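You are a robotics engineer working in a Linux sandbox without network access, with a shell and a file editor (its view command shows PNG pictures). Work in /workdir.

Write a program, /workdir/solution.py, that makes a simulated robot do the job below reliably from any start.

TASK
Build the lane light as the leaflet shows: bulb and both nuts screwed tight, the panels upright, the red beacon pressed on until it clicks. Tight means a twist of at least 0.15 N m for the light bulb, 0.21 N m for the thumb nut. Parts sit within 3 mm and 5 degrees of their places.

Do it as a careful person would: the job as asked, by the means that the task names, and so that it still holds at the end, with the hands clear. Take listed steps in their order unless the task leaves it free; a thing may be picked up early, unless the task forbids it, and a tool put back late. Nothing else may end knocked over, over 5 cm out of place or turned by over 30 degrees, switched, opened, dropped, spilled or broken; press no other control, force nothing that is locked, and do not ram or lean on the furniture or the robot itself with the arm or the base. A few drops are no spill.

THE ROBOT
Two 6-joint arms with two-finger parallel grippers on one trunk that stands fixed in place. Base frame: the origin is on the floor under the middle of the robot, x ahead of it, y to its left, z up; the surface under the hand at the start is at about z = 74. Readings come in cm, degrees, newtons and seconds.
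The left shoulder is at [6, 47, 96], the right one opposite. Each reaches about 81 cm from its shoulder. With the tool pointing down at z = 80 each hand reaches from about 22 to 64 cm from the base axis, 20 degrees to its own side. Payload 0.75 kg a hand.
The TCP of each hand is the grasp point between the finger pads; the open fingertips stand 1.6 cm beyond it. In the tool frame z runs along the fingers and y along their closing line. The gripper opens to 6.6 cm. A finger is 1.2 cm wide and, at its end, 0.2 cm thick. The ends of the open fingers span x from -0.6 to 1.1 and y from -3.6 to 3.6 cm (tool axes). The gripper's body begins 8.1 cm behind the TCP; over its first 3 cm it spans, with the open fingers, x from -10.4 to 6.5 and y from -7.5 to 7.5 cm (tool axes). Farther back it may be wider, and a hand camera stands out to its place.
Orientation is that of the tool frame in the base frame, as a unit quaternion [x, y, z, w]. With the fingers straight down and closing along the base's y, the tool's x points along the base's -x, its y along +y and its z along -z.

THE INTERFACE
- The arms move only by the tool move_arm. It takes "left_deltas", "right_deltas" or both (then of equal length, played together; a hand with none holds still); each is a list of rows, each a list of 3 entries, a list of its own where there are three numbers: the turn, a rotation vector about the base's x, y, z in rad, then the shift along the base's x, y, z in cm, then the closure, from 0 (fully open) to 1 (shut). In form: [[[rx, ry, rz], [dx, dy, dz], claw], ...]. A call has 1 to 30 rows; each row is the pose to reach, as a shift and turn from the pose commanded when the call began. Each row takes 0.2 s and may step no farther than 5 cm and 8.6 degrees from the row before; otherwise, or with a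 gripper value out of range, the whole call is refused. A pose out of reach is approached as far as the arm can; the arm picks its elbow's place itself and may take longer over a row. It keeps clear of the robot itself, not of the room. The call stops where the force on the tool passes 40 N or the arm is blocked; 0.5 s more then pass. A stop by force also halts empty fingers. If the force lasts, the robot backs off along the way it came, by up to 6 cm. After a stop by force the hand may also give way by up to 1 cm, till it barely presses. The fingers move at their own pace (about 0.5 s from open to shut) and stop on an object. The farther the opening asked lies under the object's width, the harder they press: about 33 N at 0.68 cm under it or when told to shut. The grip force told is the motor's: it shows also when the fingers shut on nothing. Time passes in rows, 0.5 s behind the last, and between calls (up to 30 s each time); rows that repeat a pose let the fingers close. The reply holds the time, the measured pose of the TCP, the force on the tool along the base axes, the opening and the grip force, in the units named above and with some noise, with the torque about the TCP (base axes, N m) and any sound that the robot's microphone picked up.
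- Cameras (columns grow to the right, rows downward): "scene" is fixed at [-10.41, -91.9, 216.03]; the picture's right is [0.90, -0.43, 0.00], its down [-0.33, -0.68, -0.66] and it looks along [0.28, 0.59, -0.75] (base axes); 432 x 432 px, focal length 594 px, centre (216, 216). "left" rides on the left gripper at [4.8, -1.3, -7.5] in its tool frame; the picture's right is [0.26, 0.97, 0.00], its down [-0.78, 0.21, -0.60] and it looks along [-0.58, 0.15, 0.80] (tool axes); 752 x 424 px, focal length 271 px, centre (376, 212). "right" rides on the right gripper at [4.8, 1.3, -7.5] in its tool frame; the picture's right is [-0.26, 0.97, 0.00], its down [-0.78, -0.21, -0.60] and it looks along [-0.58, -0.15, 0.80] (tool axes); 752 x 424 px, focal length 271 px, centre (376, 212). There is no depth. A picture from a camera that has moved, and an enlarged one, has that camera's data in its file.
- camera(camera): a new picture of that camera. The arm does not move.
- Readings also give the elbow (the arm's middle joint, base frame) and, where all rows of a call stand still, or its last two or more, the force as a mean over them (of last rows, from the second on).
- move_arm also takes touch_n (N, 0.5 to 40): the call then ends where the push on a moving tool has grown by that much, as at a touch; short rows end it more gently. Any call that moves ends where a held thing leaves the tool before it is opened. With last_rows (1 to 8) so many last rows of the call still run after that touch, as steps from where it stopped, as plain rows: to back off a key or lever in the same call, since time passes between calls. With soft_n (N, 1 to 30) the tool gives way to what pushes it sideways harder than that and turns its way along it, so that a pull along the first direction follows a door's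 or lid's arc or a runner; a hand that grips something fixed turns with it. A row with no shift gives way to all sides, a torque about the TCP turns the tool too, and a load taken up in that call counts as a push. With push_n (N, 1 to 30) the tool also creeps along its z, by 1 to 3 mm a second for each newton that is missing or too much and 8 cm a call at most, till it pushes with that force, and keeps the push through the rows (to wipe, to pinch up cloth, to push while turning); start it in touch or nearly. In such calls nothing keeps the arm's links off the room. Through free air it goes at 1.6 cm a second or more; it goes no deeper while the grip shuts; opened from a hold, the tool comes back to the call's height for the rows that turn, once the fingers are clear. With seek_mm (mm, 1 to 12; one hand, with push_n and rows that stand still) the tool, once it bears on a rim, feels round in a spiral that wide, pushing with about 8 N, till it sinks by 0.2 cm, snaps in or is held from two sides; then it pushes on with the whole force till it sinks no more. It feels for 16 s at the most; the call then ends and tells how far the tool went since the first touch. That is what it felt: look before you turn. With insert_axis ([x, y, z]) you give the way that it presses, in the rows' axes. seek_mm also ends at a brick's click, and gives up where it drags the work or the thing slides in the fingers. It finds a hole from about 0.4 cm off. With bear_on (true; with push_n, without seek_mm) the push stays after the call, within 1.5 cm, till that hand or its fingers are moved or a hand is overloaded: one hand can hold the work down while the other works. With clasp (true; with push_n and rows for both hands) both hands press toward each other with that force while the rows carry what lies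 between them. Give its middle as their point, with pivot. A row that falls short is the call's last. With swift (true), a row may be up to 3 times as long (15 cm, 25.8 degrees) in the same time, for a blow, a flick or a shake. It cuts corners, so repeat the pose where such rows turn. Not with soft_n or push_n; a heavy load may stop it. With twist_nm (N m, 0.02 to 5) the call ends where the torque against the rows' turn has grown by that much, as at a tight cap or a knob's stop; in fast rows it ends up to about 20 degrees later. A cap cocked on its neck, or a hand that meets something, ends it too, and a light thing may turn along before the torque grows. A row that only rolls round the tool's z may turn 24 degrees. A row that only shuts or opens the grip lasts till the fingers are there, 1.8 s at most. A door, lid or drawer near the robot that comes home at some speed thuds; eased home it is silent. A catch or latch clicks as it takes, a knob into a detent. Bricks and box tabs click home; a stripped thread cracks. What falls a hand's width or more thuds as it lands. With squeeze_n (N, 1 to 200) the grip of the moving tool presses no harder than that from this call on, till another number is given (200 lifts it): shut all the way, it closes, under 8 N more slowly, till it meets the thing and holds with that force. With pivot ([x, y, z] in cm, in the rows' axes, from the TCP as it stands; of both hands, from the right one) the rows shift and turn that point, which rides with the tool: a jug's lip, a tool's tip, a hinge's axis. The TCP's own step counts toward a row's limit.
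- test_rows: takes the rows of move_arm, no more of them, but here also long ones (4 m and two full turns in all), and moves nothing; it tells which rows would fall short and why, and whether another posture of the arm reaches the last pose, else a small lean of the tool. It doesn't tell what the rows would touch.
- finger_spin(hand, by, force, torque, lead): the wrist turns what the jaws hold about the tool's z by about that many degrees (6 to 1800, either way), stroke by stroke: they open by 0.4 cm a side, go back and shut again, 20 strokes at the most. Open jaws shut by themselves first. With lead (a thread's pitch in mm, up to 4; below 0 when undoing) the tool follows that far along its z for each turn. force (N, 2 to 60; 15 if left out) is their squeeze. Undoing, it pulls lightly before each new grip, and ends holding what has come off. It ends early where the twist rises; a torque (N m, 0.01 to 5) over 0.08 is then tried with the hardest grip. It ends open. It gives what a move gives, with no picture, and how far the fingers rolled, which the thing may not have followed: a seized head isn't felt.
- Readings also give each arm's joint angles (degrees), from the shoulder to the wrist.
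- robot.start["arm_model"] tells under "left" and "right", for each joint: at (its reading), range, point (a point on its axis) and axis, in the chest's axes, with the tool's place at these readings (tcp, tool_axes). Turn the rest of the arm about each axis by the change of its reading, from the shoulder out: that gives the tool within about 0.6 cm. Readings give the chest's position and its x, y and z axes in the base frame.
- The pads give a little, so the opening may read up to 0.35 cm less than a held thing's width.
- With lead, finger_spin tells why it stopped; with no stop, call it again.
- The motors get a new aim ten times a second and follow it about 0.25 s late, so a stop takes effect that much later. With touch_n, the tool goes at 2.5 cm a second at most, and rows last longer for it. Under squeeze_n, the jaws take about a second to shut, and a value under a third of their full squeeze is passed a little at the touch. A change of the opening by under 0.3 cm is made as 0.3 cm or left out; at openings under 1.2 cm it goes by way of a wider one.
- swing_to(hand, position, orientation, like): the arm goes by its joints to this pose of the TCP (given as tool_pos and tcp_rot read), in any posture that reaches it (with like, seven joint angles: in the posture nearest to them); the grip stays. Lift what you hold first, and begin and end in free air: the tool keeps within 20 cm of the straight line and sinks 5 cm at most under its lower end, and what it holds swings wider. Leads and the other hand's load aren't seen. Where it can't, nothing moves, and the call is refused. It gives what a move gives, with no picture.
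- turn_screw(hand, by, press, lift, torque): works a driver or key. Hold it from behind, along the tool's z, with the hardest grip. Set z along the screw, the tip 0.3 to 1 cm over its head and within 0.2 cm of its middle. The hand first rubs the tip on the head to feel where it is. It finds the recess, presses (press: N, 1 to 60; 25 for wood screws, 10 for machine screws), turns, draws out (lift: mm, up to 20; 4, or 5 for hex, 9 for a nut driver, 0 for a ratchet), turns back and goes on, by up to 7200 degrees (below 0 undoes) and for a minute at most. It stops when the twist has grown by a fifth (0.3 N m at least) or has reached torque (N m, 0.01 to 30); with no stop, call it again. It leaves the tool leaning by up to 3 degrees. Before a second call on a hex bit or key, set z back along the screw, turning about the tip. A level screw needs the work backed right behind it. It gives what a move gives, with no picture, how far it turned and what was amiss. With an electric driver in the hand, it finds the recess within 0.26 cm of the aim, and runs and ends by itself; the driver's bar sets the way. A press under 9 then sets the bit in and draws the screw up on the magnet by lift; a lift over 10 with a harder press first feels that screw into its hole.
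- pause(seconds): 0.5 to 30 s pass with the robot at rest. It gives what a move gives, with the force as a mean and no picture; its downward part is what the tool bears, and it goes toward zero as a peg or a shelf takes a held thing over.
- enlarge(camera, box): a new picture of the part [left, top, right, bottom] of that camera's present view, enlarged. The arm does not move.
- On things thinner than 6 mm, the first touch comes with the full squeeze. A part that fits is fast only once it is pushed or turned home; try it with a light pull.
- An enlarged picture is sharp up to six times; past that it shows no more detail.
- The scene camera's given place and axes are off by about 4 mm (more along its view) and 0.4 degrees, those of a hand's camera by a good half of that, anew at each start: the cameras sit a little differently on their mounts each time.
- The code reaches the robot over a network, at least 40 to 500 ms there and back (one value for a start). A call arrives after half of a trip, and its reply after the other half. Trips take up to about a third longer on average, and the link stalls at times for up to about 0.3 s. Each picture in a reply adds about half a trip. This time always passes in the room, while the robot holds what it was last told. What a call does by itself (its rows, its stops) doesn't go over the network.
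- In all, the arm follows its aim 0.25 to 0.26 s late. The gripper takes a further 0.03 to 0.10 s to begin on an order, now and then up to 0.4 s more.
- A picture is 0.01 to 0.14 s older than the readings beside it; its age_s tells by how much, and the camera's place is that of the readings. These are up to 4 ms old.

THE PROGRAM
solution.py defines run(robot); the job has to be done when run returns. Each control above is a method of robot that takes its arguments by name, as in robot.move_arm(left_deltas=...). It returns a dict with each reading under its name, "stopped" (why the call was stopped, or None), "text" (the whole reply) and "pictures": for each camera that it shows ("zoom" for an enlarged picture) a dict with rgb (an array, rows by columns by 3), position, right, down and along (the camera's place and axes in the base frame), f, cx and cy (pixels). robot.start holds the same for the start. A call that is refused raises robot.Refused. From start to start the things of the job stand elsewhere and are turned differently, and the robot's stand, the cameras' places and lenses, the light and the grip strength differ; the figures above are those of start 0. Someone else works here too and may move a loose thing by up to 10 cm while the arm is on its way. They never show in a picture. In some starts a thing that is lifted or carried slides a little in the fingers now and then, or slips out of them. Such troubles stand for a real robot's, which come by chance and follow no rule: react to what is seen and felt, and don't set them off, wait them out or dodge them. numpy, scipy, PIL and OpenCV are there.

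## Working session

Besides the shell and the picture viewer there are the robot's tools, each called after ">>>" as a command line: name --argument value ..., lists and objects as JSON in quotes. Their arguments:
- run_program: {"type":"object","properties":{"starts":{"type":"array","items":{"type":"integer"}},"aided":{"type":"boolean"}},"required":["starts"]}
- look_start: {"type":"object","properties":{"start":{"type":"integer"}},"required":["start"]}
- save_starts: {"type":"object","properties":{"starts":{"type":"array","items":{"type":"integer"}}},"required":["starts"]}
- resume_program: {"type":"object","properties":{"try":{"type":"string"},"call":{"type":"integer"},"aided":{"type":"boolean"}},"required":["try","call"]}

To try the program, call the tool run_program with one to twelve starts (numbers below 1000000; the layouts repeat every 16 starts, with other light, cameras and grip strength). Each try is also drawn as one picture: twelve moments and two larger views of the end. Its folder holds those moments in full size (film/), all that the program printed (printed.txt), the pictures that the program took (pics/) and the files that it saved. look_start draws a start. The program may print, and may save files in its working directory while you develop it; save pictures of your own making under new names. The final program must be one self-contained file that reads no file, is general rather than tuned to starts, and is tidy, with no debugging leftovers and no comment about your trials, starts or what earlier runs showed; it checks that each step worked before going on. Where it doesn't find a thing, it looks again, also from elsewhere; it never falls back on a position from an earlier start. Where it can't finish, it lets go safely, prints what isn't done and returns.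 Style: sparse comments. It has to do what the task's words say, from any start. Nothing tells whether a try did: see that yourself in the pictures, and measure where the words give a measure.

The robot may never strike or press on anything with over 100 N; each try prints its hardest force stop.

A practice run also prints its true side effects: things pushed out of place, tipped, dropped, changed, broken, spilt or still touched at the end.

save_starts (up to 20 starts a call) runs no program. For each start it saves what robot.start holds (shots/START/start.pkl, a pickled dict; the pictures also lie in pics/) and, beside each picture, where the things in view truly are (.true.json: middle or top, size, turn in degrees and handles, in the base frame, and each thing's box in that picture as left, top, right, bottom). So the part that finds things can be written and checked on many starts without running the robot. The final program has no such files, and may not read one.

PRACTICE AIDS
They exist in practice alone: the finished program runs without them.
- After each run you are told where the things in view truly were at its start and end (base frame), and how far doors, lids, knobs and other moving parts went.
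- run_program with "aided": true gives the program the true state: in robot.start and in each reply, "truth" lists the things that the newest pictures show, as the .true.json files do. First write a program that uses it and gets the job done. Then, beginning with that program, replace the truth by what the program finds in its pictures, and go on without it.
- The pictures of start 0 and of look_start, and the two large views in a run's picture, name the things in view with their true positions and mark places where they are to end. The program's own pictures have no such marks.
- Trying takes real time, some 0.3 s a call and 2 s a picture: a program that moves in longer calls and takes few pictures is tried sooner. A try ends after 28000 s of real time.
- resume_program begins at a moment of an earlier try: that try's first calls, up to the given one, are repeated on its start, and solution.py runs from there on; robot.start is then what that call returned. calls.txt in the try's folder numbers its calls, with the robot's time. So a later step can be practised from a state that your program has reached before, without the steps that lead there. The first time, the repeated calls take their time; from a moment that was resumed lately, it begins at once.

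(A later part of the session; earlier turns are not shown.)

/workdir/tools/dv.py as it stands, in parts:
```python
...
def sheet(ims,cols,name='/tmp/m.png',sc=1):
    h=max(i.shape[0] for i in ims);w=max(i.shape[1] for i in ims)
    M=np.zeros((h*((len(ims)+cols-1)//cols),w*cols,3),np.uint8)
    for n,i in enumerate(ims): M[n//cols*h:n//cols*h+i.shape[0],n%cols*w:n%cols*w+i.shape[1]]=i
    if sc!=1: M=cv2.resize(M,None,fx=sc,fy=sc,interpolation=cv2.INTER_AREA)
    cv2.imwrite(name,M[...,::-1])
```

```bash
cd /workdir && cat src/d_vision.py src/e_kin.py tools/build.py tools/dv.py
```

```text
from c_parts import *


# ---------------------------------------------------------------- pictures

GAMMA = 2.2
BLEED = 0.28
HUES = {BLUE: 0, GREEN: 1, RED: 2, BRASS: 3, WOOD: 3, DARK: 4}


def hues(rgb):
    """How blue, green, red, yellow and dark each white-balanced colour is."""
    r, g, b = np.moveaxis(rgb, -1, 0)
    return np.stack([(b - np.maximum(r, 0.8 * g)) / (b + r + 14), (g - np.maximum(r, 0.9 * b)) / (g + r + 14),
                     (r - np.maximum(g, b)) / (r + g + 14), (0.5 * (r + g) - b) / (0.5 * (r + g) + b + 14),
                     -0.6 * np.log(r + g + b + 30)], -1)


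def balance(rgb):
    """Channel gains that make the table a neutral grey of 128."""
    pixels = rgb[::3, ::3].reshape(-1, 3).astype(float) + 1
    light = pixels.mean(1)
    plain = (np.ptp(pixels, axis=1) < 0.3 * light) & (light > 0.55 * np.percentile(light, 90))
    return 128 / np.median(pixels[plain] if plain.sum() > 50 else pixels, axis=0)


class Picture:
    def __init__(self, data, gains=None):
        self.gains = balance(data["rgb"]) if gains is None else gains
        self.linear = cv2.GaussianBlur((data["rgb"] * self.gains / 128).astype(np.float32) ** GAMMA, (0, 0), 0.7)
        self.f, self.centre = float(data["f"]), np.array([data["cx"], data["cy"]], float)
        self.size = np.array(self.linear.shape[1::-1])
        axes = np.array([data["right"], data["down"], data["along"]], float).T
        self.told = pose(data["position"], Rotation.from_matrix(axes).as_matrix())

    def pixel(self, P):
        return self.centre + self.f * P[..., :2] / np.maximum(P[..., 2:], 0.1)

    def ray(self, uv):
        xy = (np.asarray(uv, float) - self.centre) / self.f
        return unit(np.concatenate([xy, np.ones_like(xy[..., :1])], -1))

    def within(self, uv, margin=0):
        return ((uv > margin) & (uv < self.size - margin)).all(-1)

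    def colour(self, uv):
        grid = (uv - 0.5).astype(np.float32).reshape(len(uv), -1, 2)
        linear = cv2.remap(self.linear, grid, None, cv2.INTER_LINEAR, borderMode=cv2.BORDER_REPLICATE)
        return 128 * linear.reshape(uv.shape[:-1] + (3,)) ** (1 / GAMMA)

    @property
    def rgb(self):
        return 128 * self.linear ** (1 / GAMMA)


def cast(things, rays):
    """First hit of camera rays among (shape, pose in the camera) pairs: distance, paint, index."""
    hits = [shape.cast(inv(T)[:3, 3], rays @ T[:3, :3]) for shape, T in things]
    depth, paint = np.array([h[0] for h in hits]), np.array([h[1] for h in hits])
    first = depth.argmin(0)
    return depth.min(0), paint[first, np.arange(len(rays))], first


class Edges:
    """The edges of one part that a picture should show, with the paints on their two sides."""

    def __init__(self, picture, shape, T, others=(), spacing=5.0, clear=3.0):
        self.picture = picture
        points, tangents = shape.outline(inv(T)[:3, 3], spacing / picture.f)
        P = apply(T, points)
        uv = picture.pixel(P)
        along = picture.pixel(apply(T, points + 0.01 * tangents)) - uv
        keep = picture.within(uv, 4) & (P[:, 2] > 2) & (norm(along, axis=1) > 0.0012 * picture.f / norm(P, axis=1))
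        points, P, uv, normal = points[keep], P[keep], uv[keep], unit(along[keep])[:, ::-1] * [1, -1]
        things = [(shape, T), *others]
        sides = np.array([-clear, -0.3, 0.3, clear])
        probes = picture.ray(uv + sides[:, None, None] * normal).reshape(-1, 3)
        depth, paint, owner = (a.reshape(4, -1) for a in cast(things, probes))
        far = norm(P, axis=1)
        own = ((owner[1:3] == 0) & (depth[1:3] < far + 1.5)).any(0)
        keep = own & (paint[1] != paint[2]) & (paint[0] != paint[3]) & (paint != FINGER).all(0)
        keep &= cast(things, unit(P))[0] > far - 0.25
        self.points, self.normal, self.paints = points[keep], normal[keep], paint[1:3, keep].T
        self.wanted = np.zeros((len(self.points), 5))
        for paint, channel in HUES.items():
            self.wanted[:, channel] += 1.0 * (self.paints[:, 1] == paint) - (self.paints[:, 0] == paint)
        self.tinted = np.abs(self.wanted).sum(1) > 0

    def strength(self, uv, offsets):
        """How well the picture shows each edge (0 to 1) when it is moved by these pixel offsets."""
        at = uv[:, None] + offsets
        a, b = (self.picture.colour(at + s * self.normal[:, None]) for s in (-2.5, 2.5))
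        tint = np.einsum("nok,nk->no", hues(b) - hues(a), self.wanted) / 0.35
        light = np.abs(np.log((b.sum(-1) + 30) / (a.sum(-1) + 30))) / 0.2
        return np.where(self.tinted[:, None], np.clip(tint, 0, 1), 0.6 * np.clip(light, 0, 1)) * self.picture.within(at)

    def search(self, T, reach):
        """The three likeliest places of each edge along its normal, and their weights."""
        self.uv = self.picture.pixel(apply(T, self.points))
        steps = np.arange(-int(reach) - 4, int(reach) + 5.0)
        profile = self.picture.colour(self.uv[:, None] + steps[:, None] * self.normal[:, None])
        linear = (profile / 128) ** GAMMA
        slope = norm(linear[:, 2:] - linear[:, :-2], axis=2)
        left, mid, right = slope[:, 1:-3], slope[:, 2:-2], slope[:, 3:-1]
        tint = hues(profile)
        tint = np.einsum("nok,nk->no", tint[:, 6:] + tint[:, 5:-1] - tint[:, :-6] - tint[:, 1:-5], self.wanted) / 2
        light = norm(profile[:, 4:-2] - profile[:, 2:-4], axis=2) / (norm(profile[:, 3:-3], axis=2) + 25)
        score = np.where(self.tinted[:, None], np.clip((tint - 0.1) / 0.25, 0, 1) * np.clip(light / 0.06, 0, 1),
                         0.7 * np.clip((light - 0.022) / 0.06, 0, 1))
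        score = score * (mid >= left) * (mid > right) * (1 + 0.05 * light)
        offset = steps[3:-3] + np.clip(0.5 * (left - right) / np.minimum(left + right - 2 * mid, -1e-6), -0.5, 0.5)
        offset -= BLEED * self.wanted[:, :4].sum(1, keepdims=True)
        best = np.argsort(-score, axis=1)[:, :3]
        self.found, self.score = np.take_along_axis(offset, best, 1), np.take_along_axis(score, best, 1)

    def misfit(self, T, scale):
        """Residuals in pixels, robust weights, and the Jacobian for a nudge of T."""
        P = apply(T, self.points)
        error = ((self.picture.pixel(P) - self.uv) * self.normal).sum(1)[:, None] - self.found
        weight = self.score / (1 + (error / scale) ** 2) ** 2
        pick = np.arange(len(P)), weight.argmax(1)
        grad = np.c_[self.normal, -(self.normal * P[:, :2]).sum(1) / P[:, 2]] * self.picture.f / P[:, 2:]
        return error[pick], weight[pick], np.c_[grad, np.cross(P - T[:3, 3], grad)]


class Fit:
    def __init__(self, T, info=np.zeros((6, 6)), share=0.0, count=0):
        self.T, self.info, self.share, self.count = T, info, share, count


def fit(pictures, shape, start, prior, others=(), reaches=(10, 6, 4, 2.5), mean=None):
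    """Pose of a part in the camera; `prior` is the information matrix about `mean`."""
    T, mean = start, start if mean is None else mean
    for reach in reaches:
        sets = [Edges(p, shape, T, others, spacing=7.0 if reach > 5 else 5.0) for p in pictures]
        sets = [e for e in sets if len(e.points) > 3]
        if not sets:
            return Fit(T)
        zoom = [1 + 0.4 * max(0, e.picture.f / pictures[0].f - 1) * (reach > 3) for e in sets]
        for e, k in zip(sets, zoom):
            e.search(T, reach * k)
        for shrink in (0.7, 0.55, 0.45, 0.4, 0.4):
            parts = [e.misfit(T, reach * shrink * k) for e, k in zip(sets, zoom)]
            error, weight, J = (np.concatenate(a) for a in zip(*parts))
            weight = weight / (0.6 * reach) ** 2
            info = (J.T * weight) @ J
            T = nudged(T, -np.linalg.solve(info + prior, (J.T * weight) @ error + prior @ between(mean, T)))
    good = (np.abs(error) < 1.3) & (weight > 0.01)
    return Fit(T, info, good.mean(), int(good.sum()))


def slide(picture, shape, T, others, reach, tries=3):
    """Poses, turned about the camera by up to `reach` pixels, at which the part's edges match best."""
    edges = Edges(picture, shape, T, others, spacing=9.0)
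    if len(edges.points) < 6:
        return [T]
    uv = picture.pixel(apply(T, edges.points))
    grid = np.arange(-reach, reach + 1.0, 2.5)
    offsets = np.stack(np.meshgrid(grid, grid), -1).reshape(-1, 2)
    score, out = edges.strength(uv, offsets).mean(0), []
    for _ in range(tries):
        best = offsets[score.argmax()]
        turn = np.cross(picture.ray(uv.mean(0)), picture.ray(uv.mean(0) + best))
        out.append(turned(T, turn, np.zeros(3)))
        score[norm(offsets - best, axis=1) < 9] = -1
    return out
from d_vision import *


# ---------------------------------------------------------------- kinematics

JOINTS = [0, 1, 3, 4, 5, 6]


class Chain:
    """Forward and inverse kinematics of one arm, with angles in degrees."""

    def __init__(self, model, chest):
        at = np.array(model["at"])[JOINTS]
        self.limits = np.array(model["range"])[JOINTS]
        self.axes = unit(np.array(model["axis"])[JOINTS])
        self.points = np.array(model["point"])[JOINTS] + chest
        self.tool = pose(np.array(model["tcp"]) + chest, Rotation.from_matrix(np.array(model["tool_axes"]).T).as_matrix())
        self.tool, self.axes, self.points = self.frames(-at)
        self.axes = np.round(self.axes)
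        self.tool[:3, :3] = np.round(self.tool[:3, :3])
        self.shoulder = self.points[1]
        self.points[:, 1] = self.tool[1, 3] = self.shoulder[1]
        self.upper, self.fore = (self.points[b] - self.points[a] for a, b in ((1, 2), (2, 4)))
        self.hand = norm(self.tool[:3, 3] - self.points[4])

    def frames(self, q):
        T, axes, points = np.eye(4), [], []
        for axis, point, angle in zip(self.axes, self.points, rad(q)):
            axes.append(T[:3, :3] @ axis)
            points.append(apply(T, point))
            R = rot(axis * angle)
            T = T @ pose(point - R @ point, R)
        return T @ self.tool, np.array(axes), np.array(points)

    def forward(self, q):
        return self.frames(q)[0]

    def stretch(self, T):
        return norm(T[:3, 3] - self.hand * T[:3, 2] - self.shoulder)

    def solve(self, T, longest=59.6, margin=4.0):
        """Elbow-up, wrist-unflipped joint angles for a tool pose, or None."""
        wrist = T[:3, 3] - self.hand * T[:3, 2] - self.shoulder
        d, a, b = norm(wrist), norm(self.upper), norm(self.fore)
        if not 18 < d < longest:
            return None
        heading = np.arctan2(wrist[1], wrist[0])
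        rise = np.arcsin(wrist[2] / d) + np.arccos((a * a + d * d - b * b) / (2 * a * d))
        bend = np.pi - np.arccos((a * a + b * b - d * d) / (2 * a * b))
        shoulder = np.arctan2(self.upper[2], self.upper[0]) - rise
        elbow = np.arctan2(self.fore[2], self.fore[0]) - (rise - bend) - shoulder
        R = (rot(UP * heading) @ rot([0, shoulder + elbow, 0])).T @ T[:3, :3]
        s = self.axes[0, 2]
        q = deg([s * heading, shoulder, elbow, s * np.arctan2(R[1, 2], R[0, 2]),
                 np.arccos(np.clip(R[2, 2], -1, 1)), s * np.arctan2(R[2, 1], -R[2, 0])])
        fits = (q > self.limits[:, 0] + margin).all() and (q < self.limits[:, 1] - margin).all()
        return q if fits and q[4] > 8 + margin else None
import re,sys,glob
out=[]
for f in sys.argv[1:]:
    s=open(f).read()
    s=re.sub(r'^from [a-z]_\w+ import \*\n+','',s,flags=re.M)
    out.append(s.strip('\n')+'\n')
open('/workdir/solution.py','w').write('\n\n'.join(out))
import sys,pickle,json
sys.path.insert(0,'/workdir/src')
from d_vision import *
np.set_printoptions(precision=2,suppress=True,linewidth=200)
def loadpic(f):
    p=json.load(open(f+'.json'));p={k:np.array(v) for k,v in p.items()};p['rgb']=cv2.imread(f+'.png')[...,::-1].copy();return p
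def draw(pic,shape,T,others=(),k=1,im=None):
    if im is None: im=cv2.resize(np.clip(pic.rgb,0,255).astype(np.uint8),None,fx=k,fy=k,interpolation=cv2.INTER_CUBIC)
    e=Edges(pic,shape,T,others)
    if len(e.points)>3:
        e.search(T,3); r,w,_=e.misfit(T,1)
        for uv,a,b in zip(e.uv,r,w):
            cv2.circle(im,tuple(((uv*k-.5)*16).astype(int)),int(16*max(1,k*.6)),(0,255,0) if abs(a)<1.3 and b>.02 else (255,0,0),-1,cv2.LINE_AA,4)
    return im
def sheet(ims,cols,name='/tmp/m.png',sc=1):
    h=max(i.shape[0] for i in ims);w=max(i.shape[1] for i in ims)
    M=np.zeros((h*((len(ims)+cols-1)//cols),w*cols,3),np.uint8)
    for n,i in enumerate(ims): M[n//cols*h:n//cols*h+i.shape[0],n%cols*w:n%cols*w+i.shape[1]]=i
    if sc!=1: M=cv2.resize(M,None,fx=sc,fy=sc,interpolation=cv2.INTER_AREA)
    cv2.imwrite(name,M[...,::-1])
```

```bash
cd /workdir && cat tools/t2.py tools/t3.py tools/t4.py tools/xb.py tools/base0.py; sed -n '/^class B/,$p' solution.py
```

```text
import sys;sys.path.insert(0,'/workdir/tools')
from dv import *
def TT(r,h): return pose(r[h+'_tool_pos'],Rotation.from_quat(r[h+'_tcp_rot']).as_matrix())
for s in ():
    d=pickle.load(open(f'shots/{s}/start.pkl','rb'))
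    print(s,[(inv(TT(d,h))@Picture(d['pictures'][h]).told)[:3,3] for h in ('left','right')])
D=[]
for s in (2,3,4):
    L=pickle.load(open(f'runs/006_start{s}/log.pkl','rb'))
    for h in ('left','right'):
        Ms=[inv(TT(l['read'],h))@Picture(l['pic']).told for l in L if l['cam']==h]
        M=pose(np.mean([m[:3,3] for m in Ms],0),Rotation.from_matrix([m[:3,:3] for m in Ms]).mean().as_matrix())
        F=[l for l in L if l['tag']=='finger' and l['cam']==h]
        V=[]
        for i in range(0,8,2):
            a=Picture(F[i]['pic']);V.append((F[i]['read'][h+'_finger_gap'],a,Picture(F[i+1]['pic'],a.gains)))
        D.append((s,h,M,V))
p=np.array((0.8,-0.2,1.65,0.15,1.9,-1.1,2.45,0.0,0.4))
prior=np.diag([1/.15**2]*3+[1/rad(.25)**2]*3)
X=[np.zeros(6) for _ in D]
for it in range(5):
    obs=[]
    for k,(s,h,M,V) in enumerate(D):
        T=inv(nudged(M,X[k]))
        for gap,a,z in V:
            S=make_fingers(gap,DARK,0,p)
            if it==0: T=fit([a,z],S,T,prior*.3,mean=inv(M)).T; X[k]=between(M,inv(T))
            e=Edges(z,S,T,spacing=8);e.search(T,10 if it<2 else 4);r,w,_=e.misfit(T,3)
            j=(e.score/(1+(e.found/3)**2)**2).argmax(1);uv=e.uv+e.normal*e.found[np.arange(len(j)),j][:,None]
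            ok=w>0.1
            # which hull edge
            obs.append((k,gap,z,uv[ok],e.points[ok]))
    def edges(p,gap):
        xa,xb,zt,th,xf,xk,w,y0,wb=p
        E=np.array([[(xa,y0,zt),(xf,wb,-3.7)],[(xa,th,zt),(xf,w,-3.7)],[(xb,y0,zt),(xk,wb,-3.7)],[(xa,y0,zt),(xb,y0,zt)],[(xa,y0,zt),(xa,th,zt)],[(xb,th,zt),(xk,w,-3.7)]])+[0,gap/2,0]
        return np.vstack([E,E*[1,-1,1]])
    ids=[]
    for k,gap,z,uv,P in obs:
        E=edges(p,gap);d=unit(E[:,1]-E[:,0]);ids.append(norm(np.cross(P[:,None]-E[:,0],d),axis=2).argmin(1))
    def res(x):
        q=x[:9];out=[(q-p0)/sp]
        for (k,gap,z,uv,P),i in zip(obs,ids):
            E=apply(inv(nudged(D[k][2],x[9+6*k:15+6*k])),edges(q,gap))[i]
            n=unit(np.cross(E[:,0],E[:,1]));out.append((n*z.ray(uv)).sum(1)*z.f/1.5)
        out.append(x[9:]*np.tile(np.sqrt(np.diag(prior)),6))
        return np.concatenate(out)
    p0=np.array((0.8,-0.2,1.65,0.15,1.9,-1.1,2.45,0.0,0.4));sp=np.array([1,1,1,.3,1,1,1,.2,.5])
    r=least_squares(res,np.r_[p,np.ravel(X)],loss='soft_l1');p=r.x[:9];X=list(r.x[9:].reshape(-1,6))
    print(p.round(3).tolist(),np.median(np.abs(r.fun))*1.5,np.percentile(np.abs(r.fun),90)*1.5)
for (s,h,M,V),x in zip(D,X): print(s,h,M[:3,3],x[:3],deg(x[3:]),M[:3,3]+x[:3])
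pickle.dump({(s,h):nudged(M,x) for (s,h,M,V),x in zip(D,X)},open('/tmp/mounts.pkl','wb'))
s,h,M,V=D[1]
sheet([draw(V[i][2],make_fingers(V[i][0],DARK,0,p),inv(nudged(M,X[1]))) for i in (0,3)],2)
import sys;sys.path.insert(0,'/workdir/tools')
from dv import *
MO=pickle.load(open('/tmp/mounts.pkl','rb'))
P=dict(X=6.3,Y=9.3,W=2.0,H=11.7,F=0.6,RO=2.0,RI=1.33,SH=3.1,SX=5.5,SY=8.5,ST=13.1,SR=0.28)
def prior_cam(T,sp,sr):
    A=np.eye(6);A[:3,3:]=-skew(T[:3,3])
    C=A@np.diag([sp**2]*3+[rad(sr)**2]*3)@A.T
    return np.linalg.inv(C)
V=[]
for s,C in ((2,(52,6)),(3,(47,-6)),(4,(47,10))):
    L=pickle.load(open(f'runs/006_start{s}/log.pkl','rb'))
    W=flat(*C);S=make_lamp(**P)
    a=Picture(L[0]['pic']);z=Picture(L[1]['pic'],a.gains);T0=inv(a.told)@W
    f=max((fit([a,z],S,T,prior_cam(T0,2,.3)+np.diag([0,0,0,1,1,1.])*0) for T in slide(a,S,T0,(),12)),key=lambda f:f.count)
    W=a.told@f.T; print(s,W[:3,3],deg(rotvec(W[:3,:3])),f.share)
    V.append(dict(s=s,h='scene',pic=z,T=f.T,o=[],share=f.share))
    W=flat(*W[:2,3])
    for l in L:
        if l['tag']!='view':continue
        h=l['cam'];pic=Picture(l['pic']);o=[(make_fingers(0.4,FINGER,0.1),inv(MO[s,h]))]
        T0=inv(pic.told)@W
        f=max((fit([pic],S,T,prior_cam(T0,1.5,4),o,reaches=(14,10,6,4,2.5),mean=T0) for T in slide(pic,S,T0,o,50,4)),key=lambda f:f.count)
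        V.append(dict(s=s,h=h,pic=pic,T=f.T,o=o,share=f.share,read=l['read'],told=pic.told))

def morph(X,A,B):
    X=X.copy();ax,ay=np.abs(X[:,0]),np.abs(X[:,1]);r=np.hypot(ax,ay)
    sock=r<2.6; stud=(np.hypot(ax-A['SX'],ay-A['SY'])<A['SR']+.01)&(X[:,2]>A['H']-.01); rest=~sock&~stud
    o=X.copy()
    o[sock,:2]*=(np.interp(r[sock],[0,A['RI'],A['RO']],[0,B['RI'],B['RO']])/np.maximum(r[sock],1e-6))[:,None]
    o[sock,2]=np.interp(X[sock,2],[A['F'],A['SH']],[B['F'],B['SH']])
    sg=np.sign(X[stud,:2]);o[stud,:2]=sg*[B['SX'],B['SY']]+(X[stud,:2]-sg*[A['SX'],A['SY']])*B['SR']/A['SR']
    o[stud,2]=np.interp(X[stud,2],[A['H'],A['ST']],[B['H'],B['ST']])
    for k,n in ((0,'X'),(1,'Y')): o[rest,k]=np.sign(X[rest,k])*np.interp(np.abs(X[rest,k]),[0,A[n]-A['W'],A[n]],[0,B[n]-B['W'],B[n]])
    o[rest,2]=np.interp(X[rest,2],[0,A['F'],A['H']],[0,B['F'],B['H']])
    return o
names=[k for k in P if k not in('Y','F')]
for it in range(5):
    S=make_lamp(**P);n=len(names)+1;H=np.eye(n)*1e-3;g=np.zeros(n);allr=[]
    for v in V:
        if v['share']<.6: continue
        f=fit([v['pic']],S,v['T'],np.eye(6)*.01,v['o'],reaches=(4,2.5));v['T']=f.T;v['info']=f.info;v['share']=f.share
        e=Edges(v['pic'],S,f.T,v['o']);e.search(f.T,5 if it<3 else 3);r,w,J=e.misfit(f.T,3 if it<3 else 1)
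        Jp=[((v['pic'].pixel(apply(f.T,morph(e.points,P,{**P,k:P[k]+.01})))-e.uv)*e.normal).sum(1)/.01 for k in names]
        Jp.append(e.wanted[:,0]);Jp=np.array(Jp).T
        Q=Jp-J@np.linalg.solve((J.T*w)@J+np.eye(6)*1e-3,(J.T*w)@Jp);H+=(Q.T*w)@Q;g+=(Q.T*w)@r;allr.append(r[w>.2])
    d=-np.linalg.solve(H,g)
    for k,x in zip(names,d):P[k]+=x
    print({k:round(float(x),3) for k,x in P.items()},'bias px',d[-1].round(2),'rms',np.concatenate(allr).std().round(3),np.mean([v['share'] for v in V]).round(2))
pickle.dump([{k:x for k,x in v.items() if k not in('pic','o')} for v in V],open('/tmp/views.pkl','wb'))
import sys;sys.path.insert(0,'/workdir/tools')
from dv import *
from e_kin import *
V=pickle.load(open('/tmp/views.pkl','rb'));MO=pickle.load(open('/tmp/mounts.pkl','rb'))
def TT(r,h): return pose(r[h+'_tool_pos'],Rotation.from_quat(r[h+'_tcp_rot']).as_matrix())
def grav(c,q):
    T,ax,pt=c.frames(q)
    coms=[((pt[1]+pt[2])/2,0.8,2),((pt[2]+pt[4])/2,0.75,4),(pt[4]+0.45*(T[:3,3]-pt[4])-0.8*T[:3,0],0.85,6)]
    return np.array([sum(ax[j]@np.cross(p-pt[j],[0,0,-9.81*m])/100 for p,m,n in coms if j<n) for j in range(6)]),T,ax,pt
for s in (2,3,4):
    d=pickle.load(open(f'shots/{s}/start.pkl','rb'))
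    sc=[v for v in V if v['s']==s and v['h']=='scene'][0]
    for h in ('left','right'):
        c=Chain(d['arm_model'][h],np.array(d['chest position']))
        U=[v for v in V if v['s']==s and v['h']==h and v['share']>.85]
        M0=pose(np.mean([(inv(TT(v['read'],h))@v['told'])[:3,3] for v in U],0),Rotation.from_matrix([(inv(TT(v['read'],h))@v['told'])[:3,:3] for v in U]).mean().as_matrix())
        Q=[np.array(v['read'][h+'_joint angles'])[JOINTS] for v in U]
        G=[grav(c,q) for q in Q]
        dirs=[np.sign(b-a) for a,b in zip([Q[0]]+Q,Q)]
        W0={2:(51.6,7,74.4),3:(46.3,-5.9,74.4),4:(47,10.3,74.4)}[s]
        def res(x,mode):
            W=flat(*(W0[:2]+x[:2]),x[2],W0[2]+x[3]);M=nudged(MO[s,h],x[4:10]*[1,1,1,rad(1),rad(1),rad(1)]);out=[]
            for v,q,(tau,T,ax,pt),sg in zip(U,Q,G,dirs):
                dq=x[10:16]+(mode>0)*x[16:22]*tau+(mode>1)*x[22:28]*np.tanh(tau/0.05)*(np.arange(6)>2)+(mode>2)*x[28:34]*sg+(mode>3)*(x[34:40]*np.sin(rad(q))+x[40:46]*np.cos(rad(q)))
                Tt=c.forward(q+dq)@inv(T)@v['told']@inv(M0)
                Tm=W@inv(v['T'])@inv(M)
                e=between(Tt,Tm);out.append(np.r_[e[:3],deg(e[3:])])
            return np.array(out)
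        pr=np.r_[.5,.5,.3,.2,[.03]*3,[.2]*3,[2]*6,[2]*6,[1]*6,[1]*6,[1]*12]
        for mode in range(5):
            r=least_squares(lambda x:np.r_[(res(x,mode)/([.05]*3+[.15]*3)).ravel(),x/pr],np.zeros(46),loss='soft_l1');x=r.x
            print(s,h,mode,'rms',res(x,mode).std(0),*(['off',x[10:16],'flex',x[16:22]] if mode in(1,3) else []),*(['play',x[25:28],'dir',x[28:34]] if mode==3 else []))
import pickle
CAM={'left':([4.8,-1.3,-7.5],[-0.23,0.06,1.07]),'right':([4.8,1.3,-7.5],[-0.23,-0.06,1.07])}
class B:
    def __init__(s,robot):
        s.r=robot;s.last=robot.start;s.log=[];s.mv=[];s.claw={'left':0,'right':0}
        s.ch={h:Chain(robot.start['arm_model'][h],np.array(robot.start['chest position'])) for h in s.claw}
    def T(s,h): return pose(s.last[h+'_tool_pos'],Rotation.from_quat(s.last[h+'_tcp_rot']).as_matrix())
    def q(s,h): return np.array(s.last[h+'_joint angles'])[JOINTS]
    def rows(s,h,ds,**k):
        s.last=s.r.move_arm(**{h+'_deltas':[[list(d[3:]),list(d[:3]),s.claw[h]] for d in ds]},**k)
        s.mv.append((h,ds,{k:v for k,v in s.last.items() if k.startswith(h) or k in('time','stopped')}))
        if s.last['stopped']: print('STOP',s.last['stopped'])
    def goq(s,h,q):
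        c=s.ch[h];q0=s.q(h)
        P=[c.forward(q0+(q-q0)*t) for t in np.linspace(0,1,200)]
        keep=[P[0]]
        for T in P[1:]:
            d=between(keep[-1],T)
            if norm(d[:3])>3.2 or deg(norm(d[3:]))>6.3 or T is P[-1]: keep.append(T)
        for i in range(0,len(keep)-1,20):
            s.rows(h,[between(keep[i],T) for T in keep[i+1:i+21]])
    def snap(s,cam,box=None,tag=''):
        r=s.r.camera(camera=cam) if box is None else s.r.enlarge(camera=cam,box=[float(b) for b in box])
        p=r['pictures'][cam if box is None else 'zoom']
        s.log.append(dict(tag=tag,cam=cam,box=box,pic=p,read={k:v for k,v in s.last.items() if k not in('pictures','arm_model','text')}))
        return p
import numpy as np, pickle, time
from scipy.spatial.transform import Rotation as Rot
def rv(v): return Rot.from_rotvec(v).as_matrix()
def logR(R): return Rot.from_matrix(R).as_rotvec()
def Rz(d): return rv([0,0,np.radians(d)])
DOWN=np.diag([-1.,1,-1])
class Bot:
    def __init__(s,robot):
        s.r=robot; s.last=robot.start; s.claw={'left':0,'right':0}; s.log=[]
    def pose(s,h):
        return np.array(s.last[h+'_tool_pos'],float),Rot.from_quat(s.last[h+'_tcp_rot']).as_matrix()
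    def call(s,name,**k):
        r=getattr(s.r,name)(**k)
        if 'left_tool_pos' in r: s.last=r
        return r
    def rel(s,h,dp,dr=(0,0,0),step=3.,ast=7.,hold=0,**k):
        dp=np.array(dp,float);dr=np.array(dr,float)
        n=int(max(1,np.ceil(np.linalg.norm(dp)/step),np.ceil(np.degrees(np.linalg.norm(dr))/ast)))
        parts=int(np.ceil(n/(30-hold))); n=int(np.ceil(n/parts))
        for _ in range(parts):
            rows=[[list(dr/parts*i/n),list(dp/parts*i/n),s.claw[h]] for i in list(range(1,n+1))+[n]*hold]
            r=s.call('move_arm',**{h+'_deltas':rows},**k)
            if r['stopped']: print('STOP',r['stopped']);break
        return r
    def go(s,h,p,R,it=1,**k):
        for _ in range(it):
            p0,R0=s.pose(h)
            r=s.rel(h,np.array(p)-p0,logR(R@R0.T),**k)
        return r
    def snap(s,cam,box=None,tag=''):
        r=s.call('camera',camera=cam) if box is None else s.call('enlarge',camera=cam,box=[float(b) for b in box])
        p=r['pictures'][cam if box is None else 'zoom']
        s.log.append(dict(tag=tag,cam=cam,box=box,pic=p,read={k:v for k,v in s.last.items() if k not in('pictures',)},truth=r.get('truth')))
        return p
    def save(s,name='log.pkl'):
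        pickle.dump(s.log,open(name,'wb'))
class B:
    def __init__(s,robot):
        s.r=robot;s.last=robot.start;s.log=[];s.mv=[];s.claw={'left':0,'right':0}
        s.ch={h:Chain(robot.start['arm_model'][h],np.array(robot.start['chest position'])) for h in s.claw}
    def T(s,h): return pose(s.last[h+'_tool_pos'],Rotation.from_quat(s.last[h+'_tcp_rot']).as_matrix())
    def q(s,h): return np.array(s.last[h+'_joint angles'])[JOINTS]
    def rows(s,h,ds,**k):
        s.last=s.r.move_arm(**{h+'_deltas':[[list(d[3:]),list(d[:3]),s.claw[h]] for d in ds]},**k)
        s.mv.append((h,ds,{k:v for k,v in s.last.items() if k.startswith(h) or k in('time','stopped')}))
        if s.last['stopped']: print('STOP',s.last['stopped'])
    def goq(s,h,q):
        c=s.ch[h];q0=s.q(h)
        P=[c.forward(q0+(q-q0)*t) for t in np.linspace(0,1,200)]
        keep=[P[0]]
        for T in P[1:]:
            d=between(keep[-1],T)
            if norm(d[:3])>3.2 or deg(norm(d[3:]))>6.3 or T is P[-1]: keep.append(T)
        for i in range(0,len(keep)-1,20):
            s.rows(h,[between(keep[i],T) for T in keep[i+1:i+21]])
    def snap(s,cam,box=None,tag=''):
        r=s.r.camera(camera=cam) if box is None else s.r.enlarge(camera=cam,box=[float(b) for b in box])
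        p=r['pictures'][cam if box is None else 'zoom']
        s.log.append(dict(tag=tag,cam=cam,box=box,pic=p,read={k:v for k,v in s.last.items() if k not in('pictures','arm_model','text')}))
        return p


def run(robot):
    b=B(robot); rng=np.random.default_rng(0)
    t=robot.start['truth']
    home={'left':pose([32,38,108],rot_z(-20)@DOWN),'right':pose([32,-38,108],rot_z(20)@DOWN)}
    for h in home: b.goq(h,b.ch[h].solve(home[h]))
    for h,sg in (('left',1),('right',-1)):
        c=b.ch[h]
        for T in (home[h],pose([46,sg*12,98],rot_z(-30*sg)@DOWN),pose([52,0,98],rot_z(-45*sg)@rot_y(-35)@DOWN)):
            q0=c.solve(T); b.goq(h,q0); q=q0
            for i in range(14):
                q1=q0+rng.uniform(-1,1,6)*[1,1.5,2,2,2,2]
                b.rows(h,[between(c.forward(q),c.forward(q+(q1-q)*k)) for k in ((.5,1) if i%2 else (.25,.5,.75,1))]); q=q1
                if i%4==0: b.rows(h,[np.zeros(6)])
        b.goq(h,c.solve(home[h]))
        b.claw[h]=0.93
        for name in (['light bulb','panel rack','side panel'] if h=='left' else ['lamp roof','red beacon','bulb holder','thumb nut']):
            C=np.array(min((x for x in t if x['name']==name),key=lambda x:x['centre'][0])['centre'])
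            V=[]
            for _ in range(4000):
                az,tilt,roll=rng.uniform(0,360),rng.uniform(0,55),rng.uniform(-180,180)
                R=rot_z(az)@rot_y(tilt)@rot_z(roll)@DOWN
                cam=C-rng.uniform(22,32)*R@unit(CAM[h][1])
                T=pose(cam-R@CAM[h][0],R); q=b.ch[h].solve(T,59)
                if q is not None and T[2,3]>92 and abs(q[3])<100 and T[0,3]>18 and abs(T[1,3])<45 and all(unit(cam-C)@u<.85 for _,u in V): V.append((q,unit(cam-C)))
            for q,u in V[:3]:
                b.goq(h,q); p=Picture(b.snap(h,tag=name)); uv=p.pixel(apply(inv(p.told),C))
                if name in('light bulb','red beacon','bulb holder','thumb nut'):
                    uv[1]=max(uv[1],70); b.snap(h,[uv[0]-124,uv[1]-70,uv[0]+124,uv[1]+70],name)
        b.goq(h,c.solve(home[h]))
    pickle.dump((b.log,b.mv,robot.start),open('log.pkl','wb'))
```

View /workdir/start0/pics/000_scene.png

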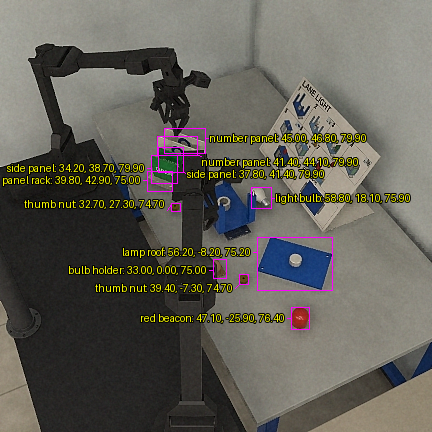

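```bash
cd /workdir && ls runs runs/007_start4 runs/007_start4/pics shots/0 shots/0/pics; cat shots/0/pics/*scene.true.json; python3 -c "
import pickle
s=pickle.load(open('shots/0/start.pkl','rb'))
print(s.keys()); print(s['arm_model']); print(s['text'])
"
```

```text
runs:
002_start3
003_start3
004_start0
004_start1
004_start10
004_start11
004_start2
004_start3
004_start4
004_start5
004_start6
004_start7
004_start8
004_start9
005_start7
006_start2
006_start3
006_start4
007_start13
007_start4

runs/007_start4:
calls.txt
film
film.png
log.pkl
pics
printed.txt
solution.py

runs/007_start4/pics:
000_left.json
000_left.png
000_right.json
000_right.png
000_scene.json
000_scene.png
075_left.json
075_left.png
076_zoom.json
076_zoom.png
080_left.json
080_left.png
081_zoom.json
081_zoom.png
083_left.json
083_left.png
084_zoom.json
084_zoom.png
088_left.json
088_left.png
092_left.json
092_left.png
096_left.json
096_left.png
099_left.json
099_left.png
101_left.json
101_left.png
104_left.json
104_left.png
174_right.json
174_right.png
177_right.json
177_right.png
181_right.json
181_right.png
183_right.json
183_right.png
184_zoom.json
184_zoom.png
186_right.json
186_right.png
187_zoom.json
187_zoom.png
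190_right.json
190_right.png
191_zoom.json
191_zoom.png
194_right.json
194_right.png
195_zoom.json
195_zoom.png
199_right.json
199_right.png
200_zoom.json
200_zoom.png
203_right.json
203_right.png
204_zoom.json
204_zoom.png
208_right.json
208_right.png
209_zoom.json
209_zoom.png
212_right.json
212_right.png
213_zoom.json
213_zoom.png
217_right.json
217_right.png
218_zoom.json
218_zoom.png

shots/0:
pics
start.pkl

shots/0/pics:
000_left.json
000_left.png
000_left.true.json
000_right.json
000_right.png
000_right.true.json
000_scene.json
000_scene.png
000_scene.true.json
{"time_s": 0.0, "things": [{"name": "side panel", "centre": [34.2, 38.7, 79.9], "size": [9.3, 0.4, 10.9], "yaw": -53.0, "tilt": 3, "foot_top_z": [74.5, 85.4], "box": [151, 155, 177, 183]}, {"name": "number panel", "centre": [41.4, 44.1, 79.9], "size": [15.3, 0.4, 10.9], "yaw": -53.0, "tilt": 3, "foot_top_z": [74.5, 85.4], "box": [157, 136, 197, 155]}, {"name": "side panel", "centre": [37.8, 41.4, 79.9], "size": [9.3, 0.4, 10.9], "yaw": -53.0, "tilt": 3, "foot_top_z": [74.5, 85.4], "box": [158, 147, 183, 172]}, {"name": "number panel", "centre": [45.0, 46.8, 79.9], "size": [15.3, 0.4, 10.9], "yaw": -53.0, "tilt": 3, "foot_top_z": [74.5, 85.4], "box": [164, 128, 205, 153]}, {"name": "lamp roof", "centre": [56.2, -8.2, 75.2], "size": [19.4, 13.4, 2.4], "yaw": 134.0, "tilt": 0, "foot_top_z": [74.0, 76.4], "box": [257, 237, 332, 290]}, {"name": "light bulb", "centre": [58.8, 18.1, 75.9], "size": [4.5, 4.5, 7.8], "yaw": -13.0, "tilt": 79, "foot_top_z": [72.3, 79.5], "box": [251, 187, 271, 208]}, {"name": "thumb nut", "centre": [39.4, -7.3, 74.7], "size": [2.8, 2.7, 1.5], "yaw": 132.0, "tilt": 0, "foot_top_z": [74.0, 75.5], "box": [239, 274, 248, 284]}, {"name": "thumb nut", "centre": [32.7, 27.3, 74.7], "size":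 [2.8, 2.7, 1.5], "yaw": 72.0, "tilt": 0, "foot_top_z": [74.0, 75.5], "box": [171, 203, 180, 211]}, {"name": "red beacon", "centre": [47.1, -25.9, 76.4], "size": [4.8, 4.8, 4.9], "yaw": 114.0, "tilt": 0, "foot_top_z": [74.0, 78.9], "box": [291, 307, 309, 329]}, {"name": "bulb holder", "centre": [33.0, 0.0, 75.0], "size": [6.0, 6.0, 2.0], "yaw": -90.0, "tilt": 0, "foot_top_z": [74.0, 76.0], "box": [213, 259, 226, 278]}, {"name": "panel rack", "centre": [39.8, 42.9, 75.0], "size": [12.0, 17.5, 2.0], "yaw": -53.0, "tilt": 0, "foot_top_z": [74.0, 76.0], "box": [147, 171, 172, 191]}]}dict_keys(['stopped', 'text', 'time', 'left_tool_pos', 'left_tcp_rot', 'left_ft_force', 'left_wrist_torque', 'left_finger_gap', 'left_grip_force', 'left_joint angles', 'left_elbow', 'right_tool_pos', 'right_tcp_rot', 'right_ft_force', 'right_wrist_torque', 'right_finger_gap', 'right_grip_force', 'right_joint angles', 'right_elbow', 'chest position', 'chest axes', 'pictures', 'arm_model'])
{'left': {'at': [38.52, -0.79, 0.0, 82.45, 0.06, 99.19, 38.4], 'range': [[-175.0, 175.0], [-104.0, 70.0], [0.0, 0.0], [2.0, 178.0], [-175.0, 175.0], [-105.0, 126.0], [-175.0, 175.0]], 'point': [[6.0, 47.0, -4.8], [6.0, 47.0, 0.0], [6.0, 47.0, 0.0], [10.33, 43.55, 30.08], [25.82, 31.23, 32.98], [33.56, 25.06, 34.43], [33.43, 25.15, 23.96]], 'axis': [[0.0, 0.0, -1.0], [0.6228, 0.7824, 0.0], [0.0, 0.0, 0.0], [0.6228, 0.7824, 0.0], [-0.7741, 0.6162, -0.1451], [0.6229, 0.7823, -0.001], [0.0122, -0.0085, 0.9999]], 'slides': [False, False, False, False, False, False, False], 'tcp': [33.32, 25.23, 14.46], 'tool_axes': [[-0.9999, 0.0013, 0.0114], [0.0014, 1.0, 0.0085], [-0.0114, 0.0085, -0.9999]]}, 'right': {'at': [61.73, 24.46, 0.0, 56.13, 0.04, 100.41, 61.48], 'range': [[-175.0, 175.0], [-104.0, 70.0], [0.0, 0.0], [2.0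, 178.0], [-175.0, 175.0], [-105.0, 126.0], [-175.0, 175.0]], 'point': [[6.0, -47.0, -4.81], [6.0, -47.0, 0.0], [6.0, -47.0, 0.0], [14.45, -31.29, 24.84], [23.8, -13.91, 28.11], [28.47, -5.22, 29.75], [28.38, -5.38, 19.27]], 'axis': [[0.0, 0.0, 1.0], [-0.8807, 0.4737, 0.0], [0.0, 0.0, 0.0], [-0.8807, 0.4737, 0.0], [0.4673, 0.8689, 0.1635], [-0.8807, 0.4736, 0.0006], [-0.0089, -0.0152, -0.9998]], 'slides': [False, False, False, False, False, False, False], 'tcp': [28.3, -5.52, 9.78], 'tool_axes': [[-1.0, -0.0035, 0.0081], [-0.0036, 0.9999, -0.0151], [-0.0081, -0.0152, -0.9999]]}}
time: 0.0
left_tool_pos: [33.31, 25.21, 110.44]
left_tcp_rot: [0.001, 1.0, 0.004, -0.006]
left_ft_force: [-0.5, -0.8, -0.4]
left_wrist_torque: [-0.02, 0.0, 0.01]
left_finger_gap: 6.59
left_grip_force: 0.0
left_joint angles: [38.5, -0.8, 0.0, 82.5, 0.1, 99.2, 38.4]
left_elbow: [10.3, 43.61, 126.08]
right_tool_pos: [28.3, -5.53, 105.78]
right_tcp_rot: [-0.002, 1.0, -0.008, -0.004]
right_ft_force: [0.2, 0.3, -0.4]
right_wrist_torque: [-0.02, 0.01, 0.0]
right_finger_gap: 6.59
right_grip_force: 0.1
right_joint angles: [61.7, 24.5, 0.0, 56.1, 0.0, 100.4, 61.5]
right_elbow: [14.5, -31.31, 120.78]
chest position: [-0.01, 0.01, 96.0]
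chest axes: [[1.0, 0.0, 0.0], [0.0, 1.0, 0.0], [0.0, 0.0, 1.0]]
```

```bash
cd /workdir && cat > /tmp/a.py <<'E'
import sys;sys.path.insert(0,'/workdir/tools')
from dv import *
L,mv,st=pickle.load(open('runs/007_start4/log.pkl','rb'))
print([(i,l['tag'],l['box'] is not None) for i,l in enumerate(L)])
for t in st['truth']: print(t)
sheet([l['pic']['rgb'] for l in L[:12]],3,'/tmp/m.png',0.85)
sheet([l['pic']['rgb'] for l in L[12:] if l['box'] is not None or l['tag']=='lamp roof'],3,'/tmp/m2.png',0.85)
E
python3 /tmp/a.py
```

```text
[(0, 'light bulb', False), (1, 'light bulb', True), (2, 'light bulb', False), (3, 'light bulb', True), (4, 'light bulb', False), (5, 'light bulb', True), (6, 'panel rack', False), (7, 'panel rack', False), (8, 'panel rack', False), (9, 'side panel', False), (10, 'side panel', False), (11, 'side panel', False), (12, 'lamp roof', False), (13, 'lamp roof', False), (14, 'lamp roof', False), (15, 'red beacon', False), (16, 'red beacon', True), (17, 'red beacon', False), (18, 'red beacon', True), (19, 'red beacon', False), (20, 'red beacon', True), (21, 'bulb holder', False), (22, 'bulb holder', True), (23, 'bulb holder', False), (24, 'bulb holder', True), (25, 'bulb holder', False), (26, 'bulb holder', True), (27, 'thumb nut', False), (28, 'thumb nut', True), (29, 'thumb nut', False), (30, 'thumb nut', True), (31, 'thumb nut', False), (32, 'thumb nut', True)]
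{'name': 'side panel', 'centre': [37.2, 34.1, 79.9], 'size': [9.3, 0.4, 10.9], 'yaw': -90.0, 'tilt': 3, 'foot_top_z': [74.5, 85.4]}
{'name': 'number panel', 'centre': [46.2, 34.1, 79.9], 'size': [15.3, 0.4, 10.9], 'yaw': -90.0, 'tilt': 3, 'foot_top_z': [74.5, 85.4]}
{'name': 'side panel', 'centre': [41.7, 34.1, 79.9], 'size': [9.3, 0.4, 10.9], 'yaw': -90.0, 'tilt': 3, 'foot_top_z': [74.5, 85.4]}
{'name': 'number panel', 'centre': [50.7, 34.0, 79.9], 'size': [15.3, 0.4, 10.9], 'yaw': -90.0, 'tilt': 3, 'foot_top_z': [74.5, 85.4]}
{'name': 'lamp roof', 'centre': [51.6, -18.8, 75.2], 'size': [19.4, 13.4, 2.4], 'yaw': -130.0, 'tilt': 0, 'foot_top_z': [74.0, 76.4]}
{'name': 'light bulb', 'centre': [30.1, 8.1, 75.9], 'size': [4.5, 4.5, 7.8], 'yaw': -173.0, 'tilt': 79, 'foot_top_z': [72.3, 79.6]}
{'name': 'thumb nut', 'centre': [28.6, -2.0, 74.7], 'size': [2.8, 2.7, 1.5], 'yaw': -127.0, 'tilt': 0, 'foot_top_z': [74.0, 75.5]}
{'name': 'thumb nut', 'centre': [42.8, -38.4, 74.7], 'size': [2.8, 2.7, 1.5], 'yaw': -152.0, 'tilt': 0, 'foot_top_z': [74.0, 75.5]}
{'name': 'red beacon', 'centre': [30.6, -25.4, 76.4], 'size': [4.8, 4.8, 4.9], 'yaw': -10.0, 'tilt': 0, 'foot_top_z': [74.0, 78.9]}
{'name': 'bulb holder', 'centre': [33.0, -10.0, 75.0], 'size': [6.0, 6.0, 2.0], 'yaw': -90.0, 'tilt': 0, 'foot_top_z': [74.0, 76.0]}
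{'name': 'panel rack', 'centre': [44.2, 34.1, 75.0], 'size': [12.0, 17.5, 2.0], 'yaw': -90.0, 'tilt': 0, 'foot_top_z': [74.0, 76.0]}
```

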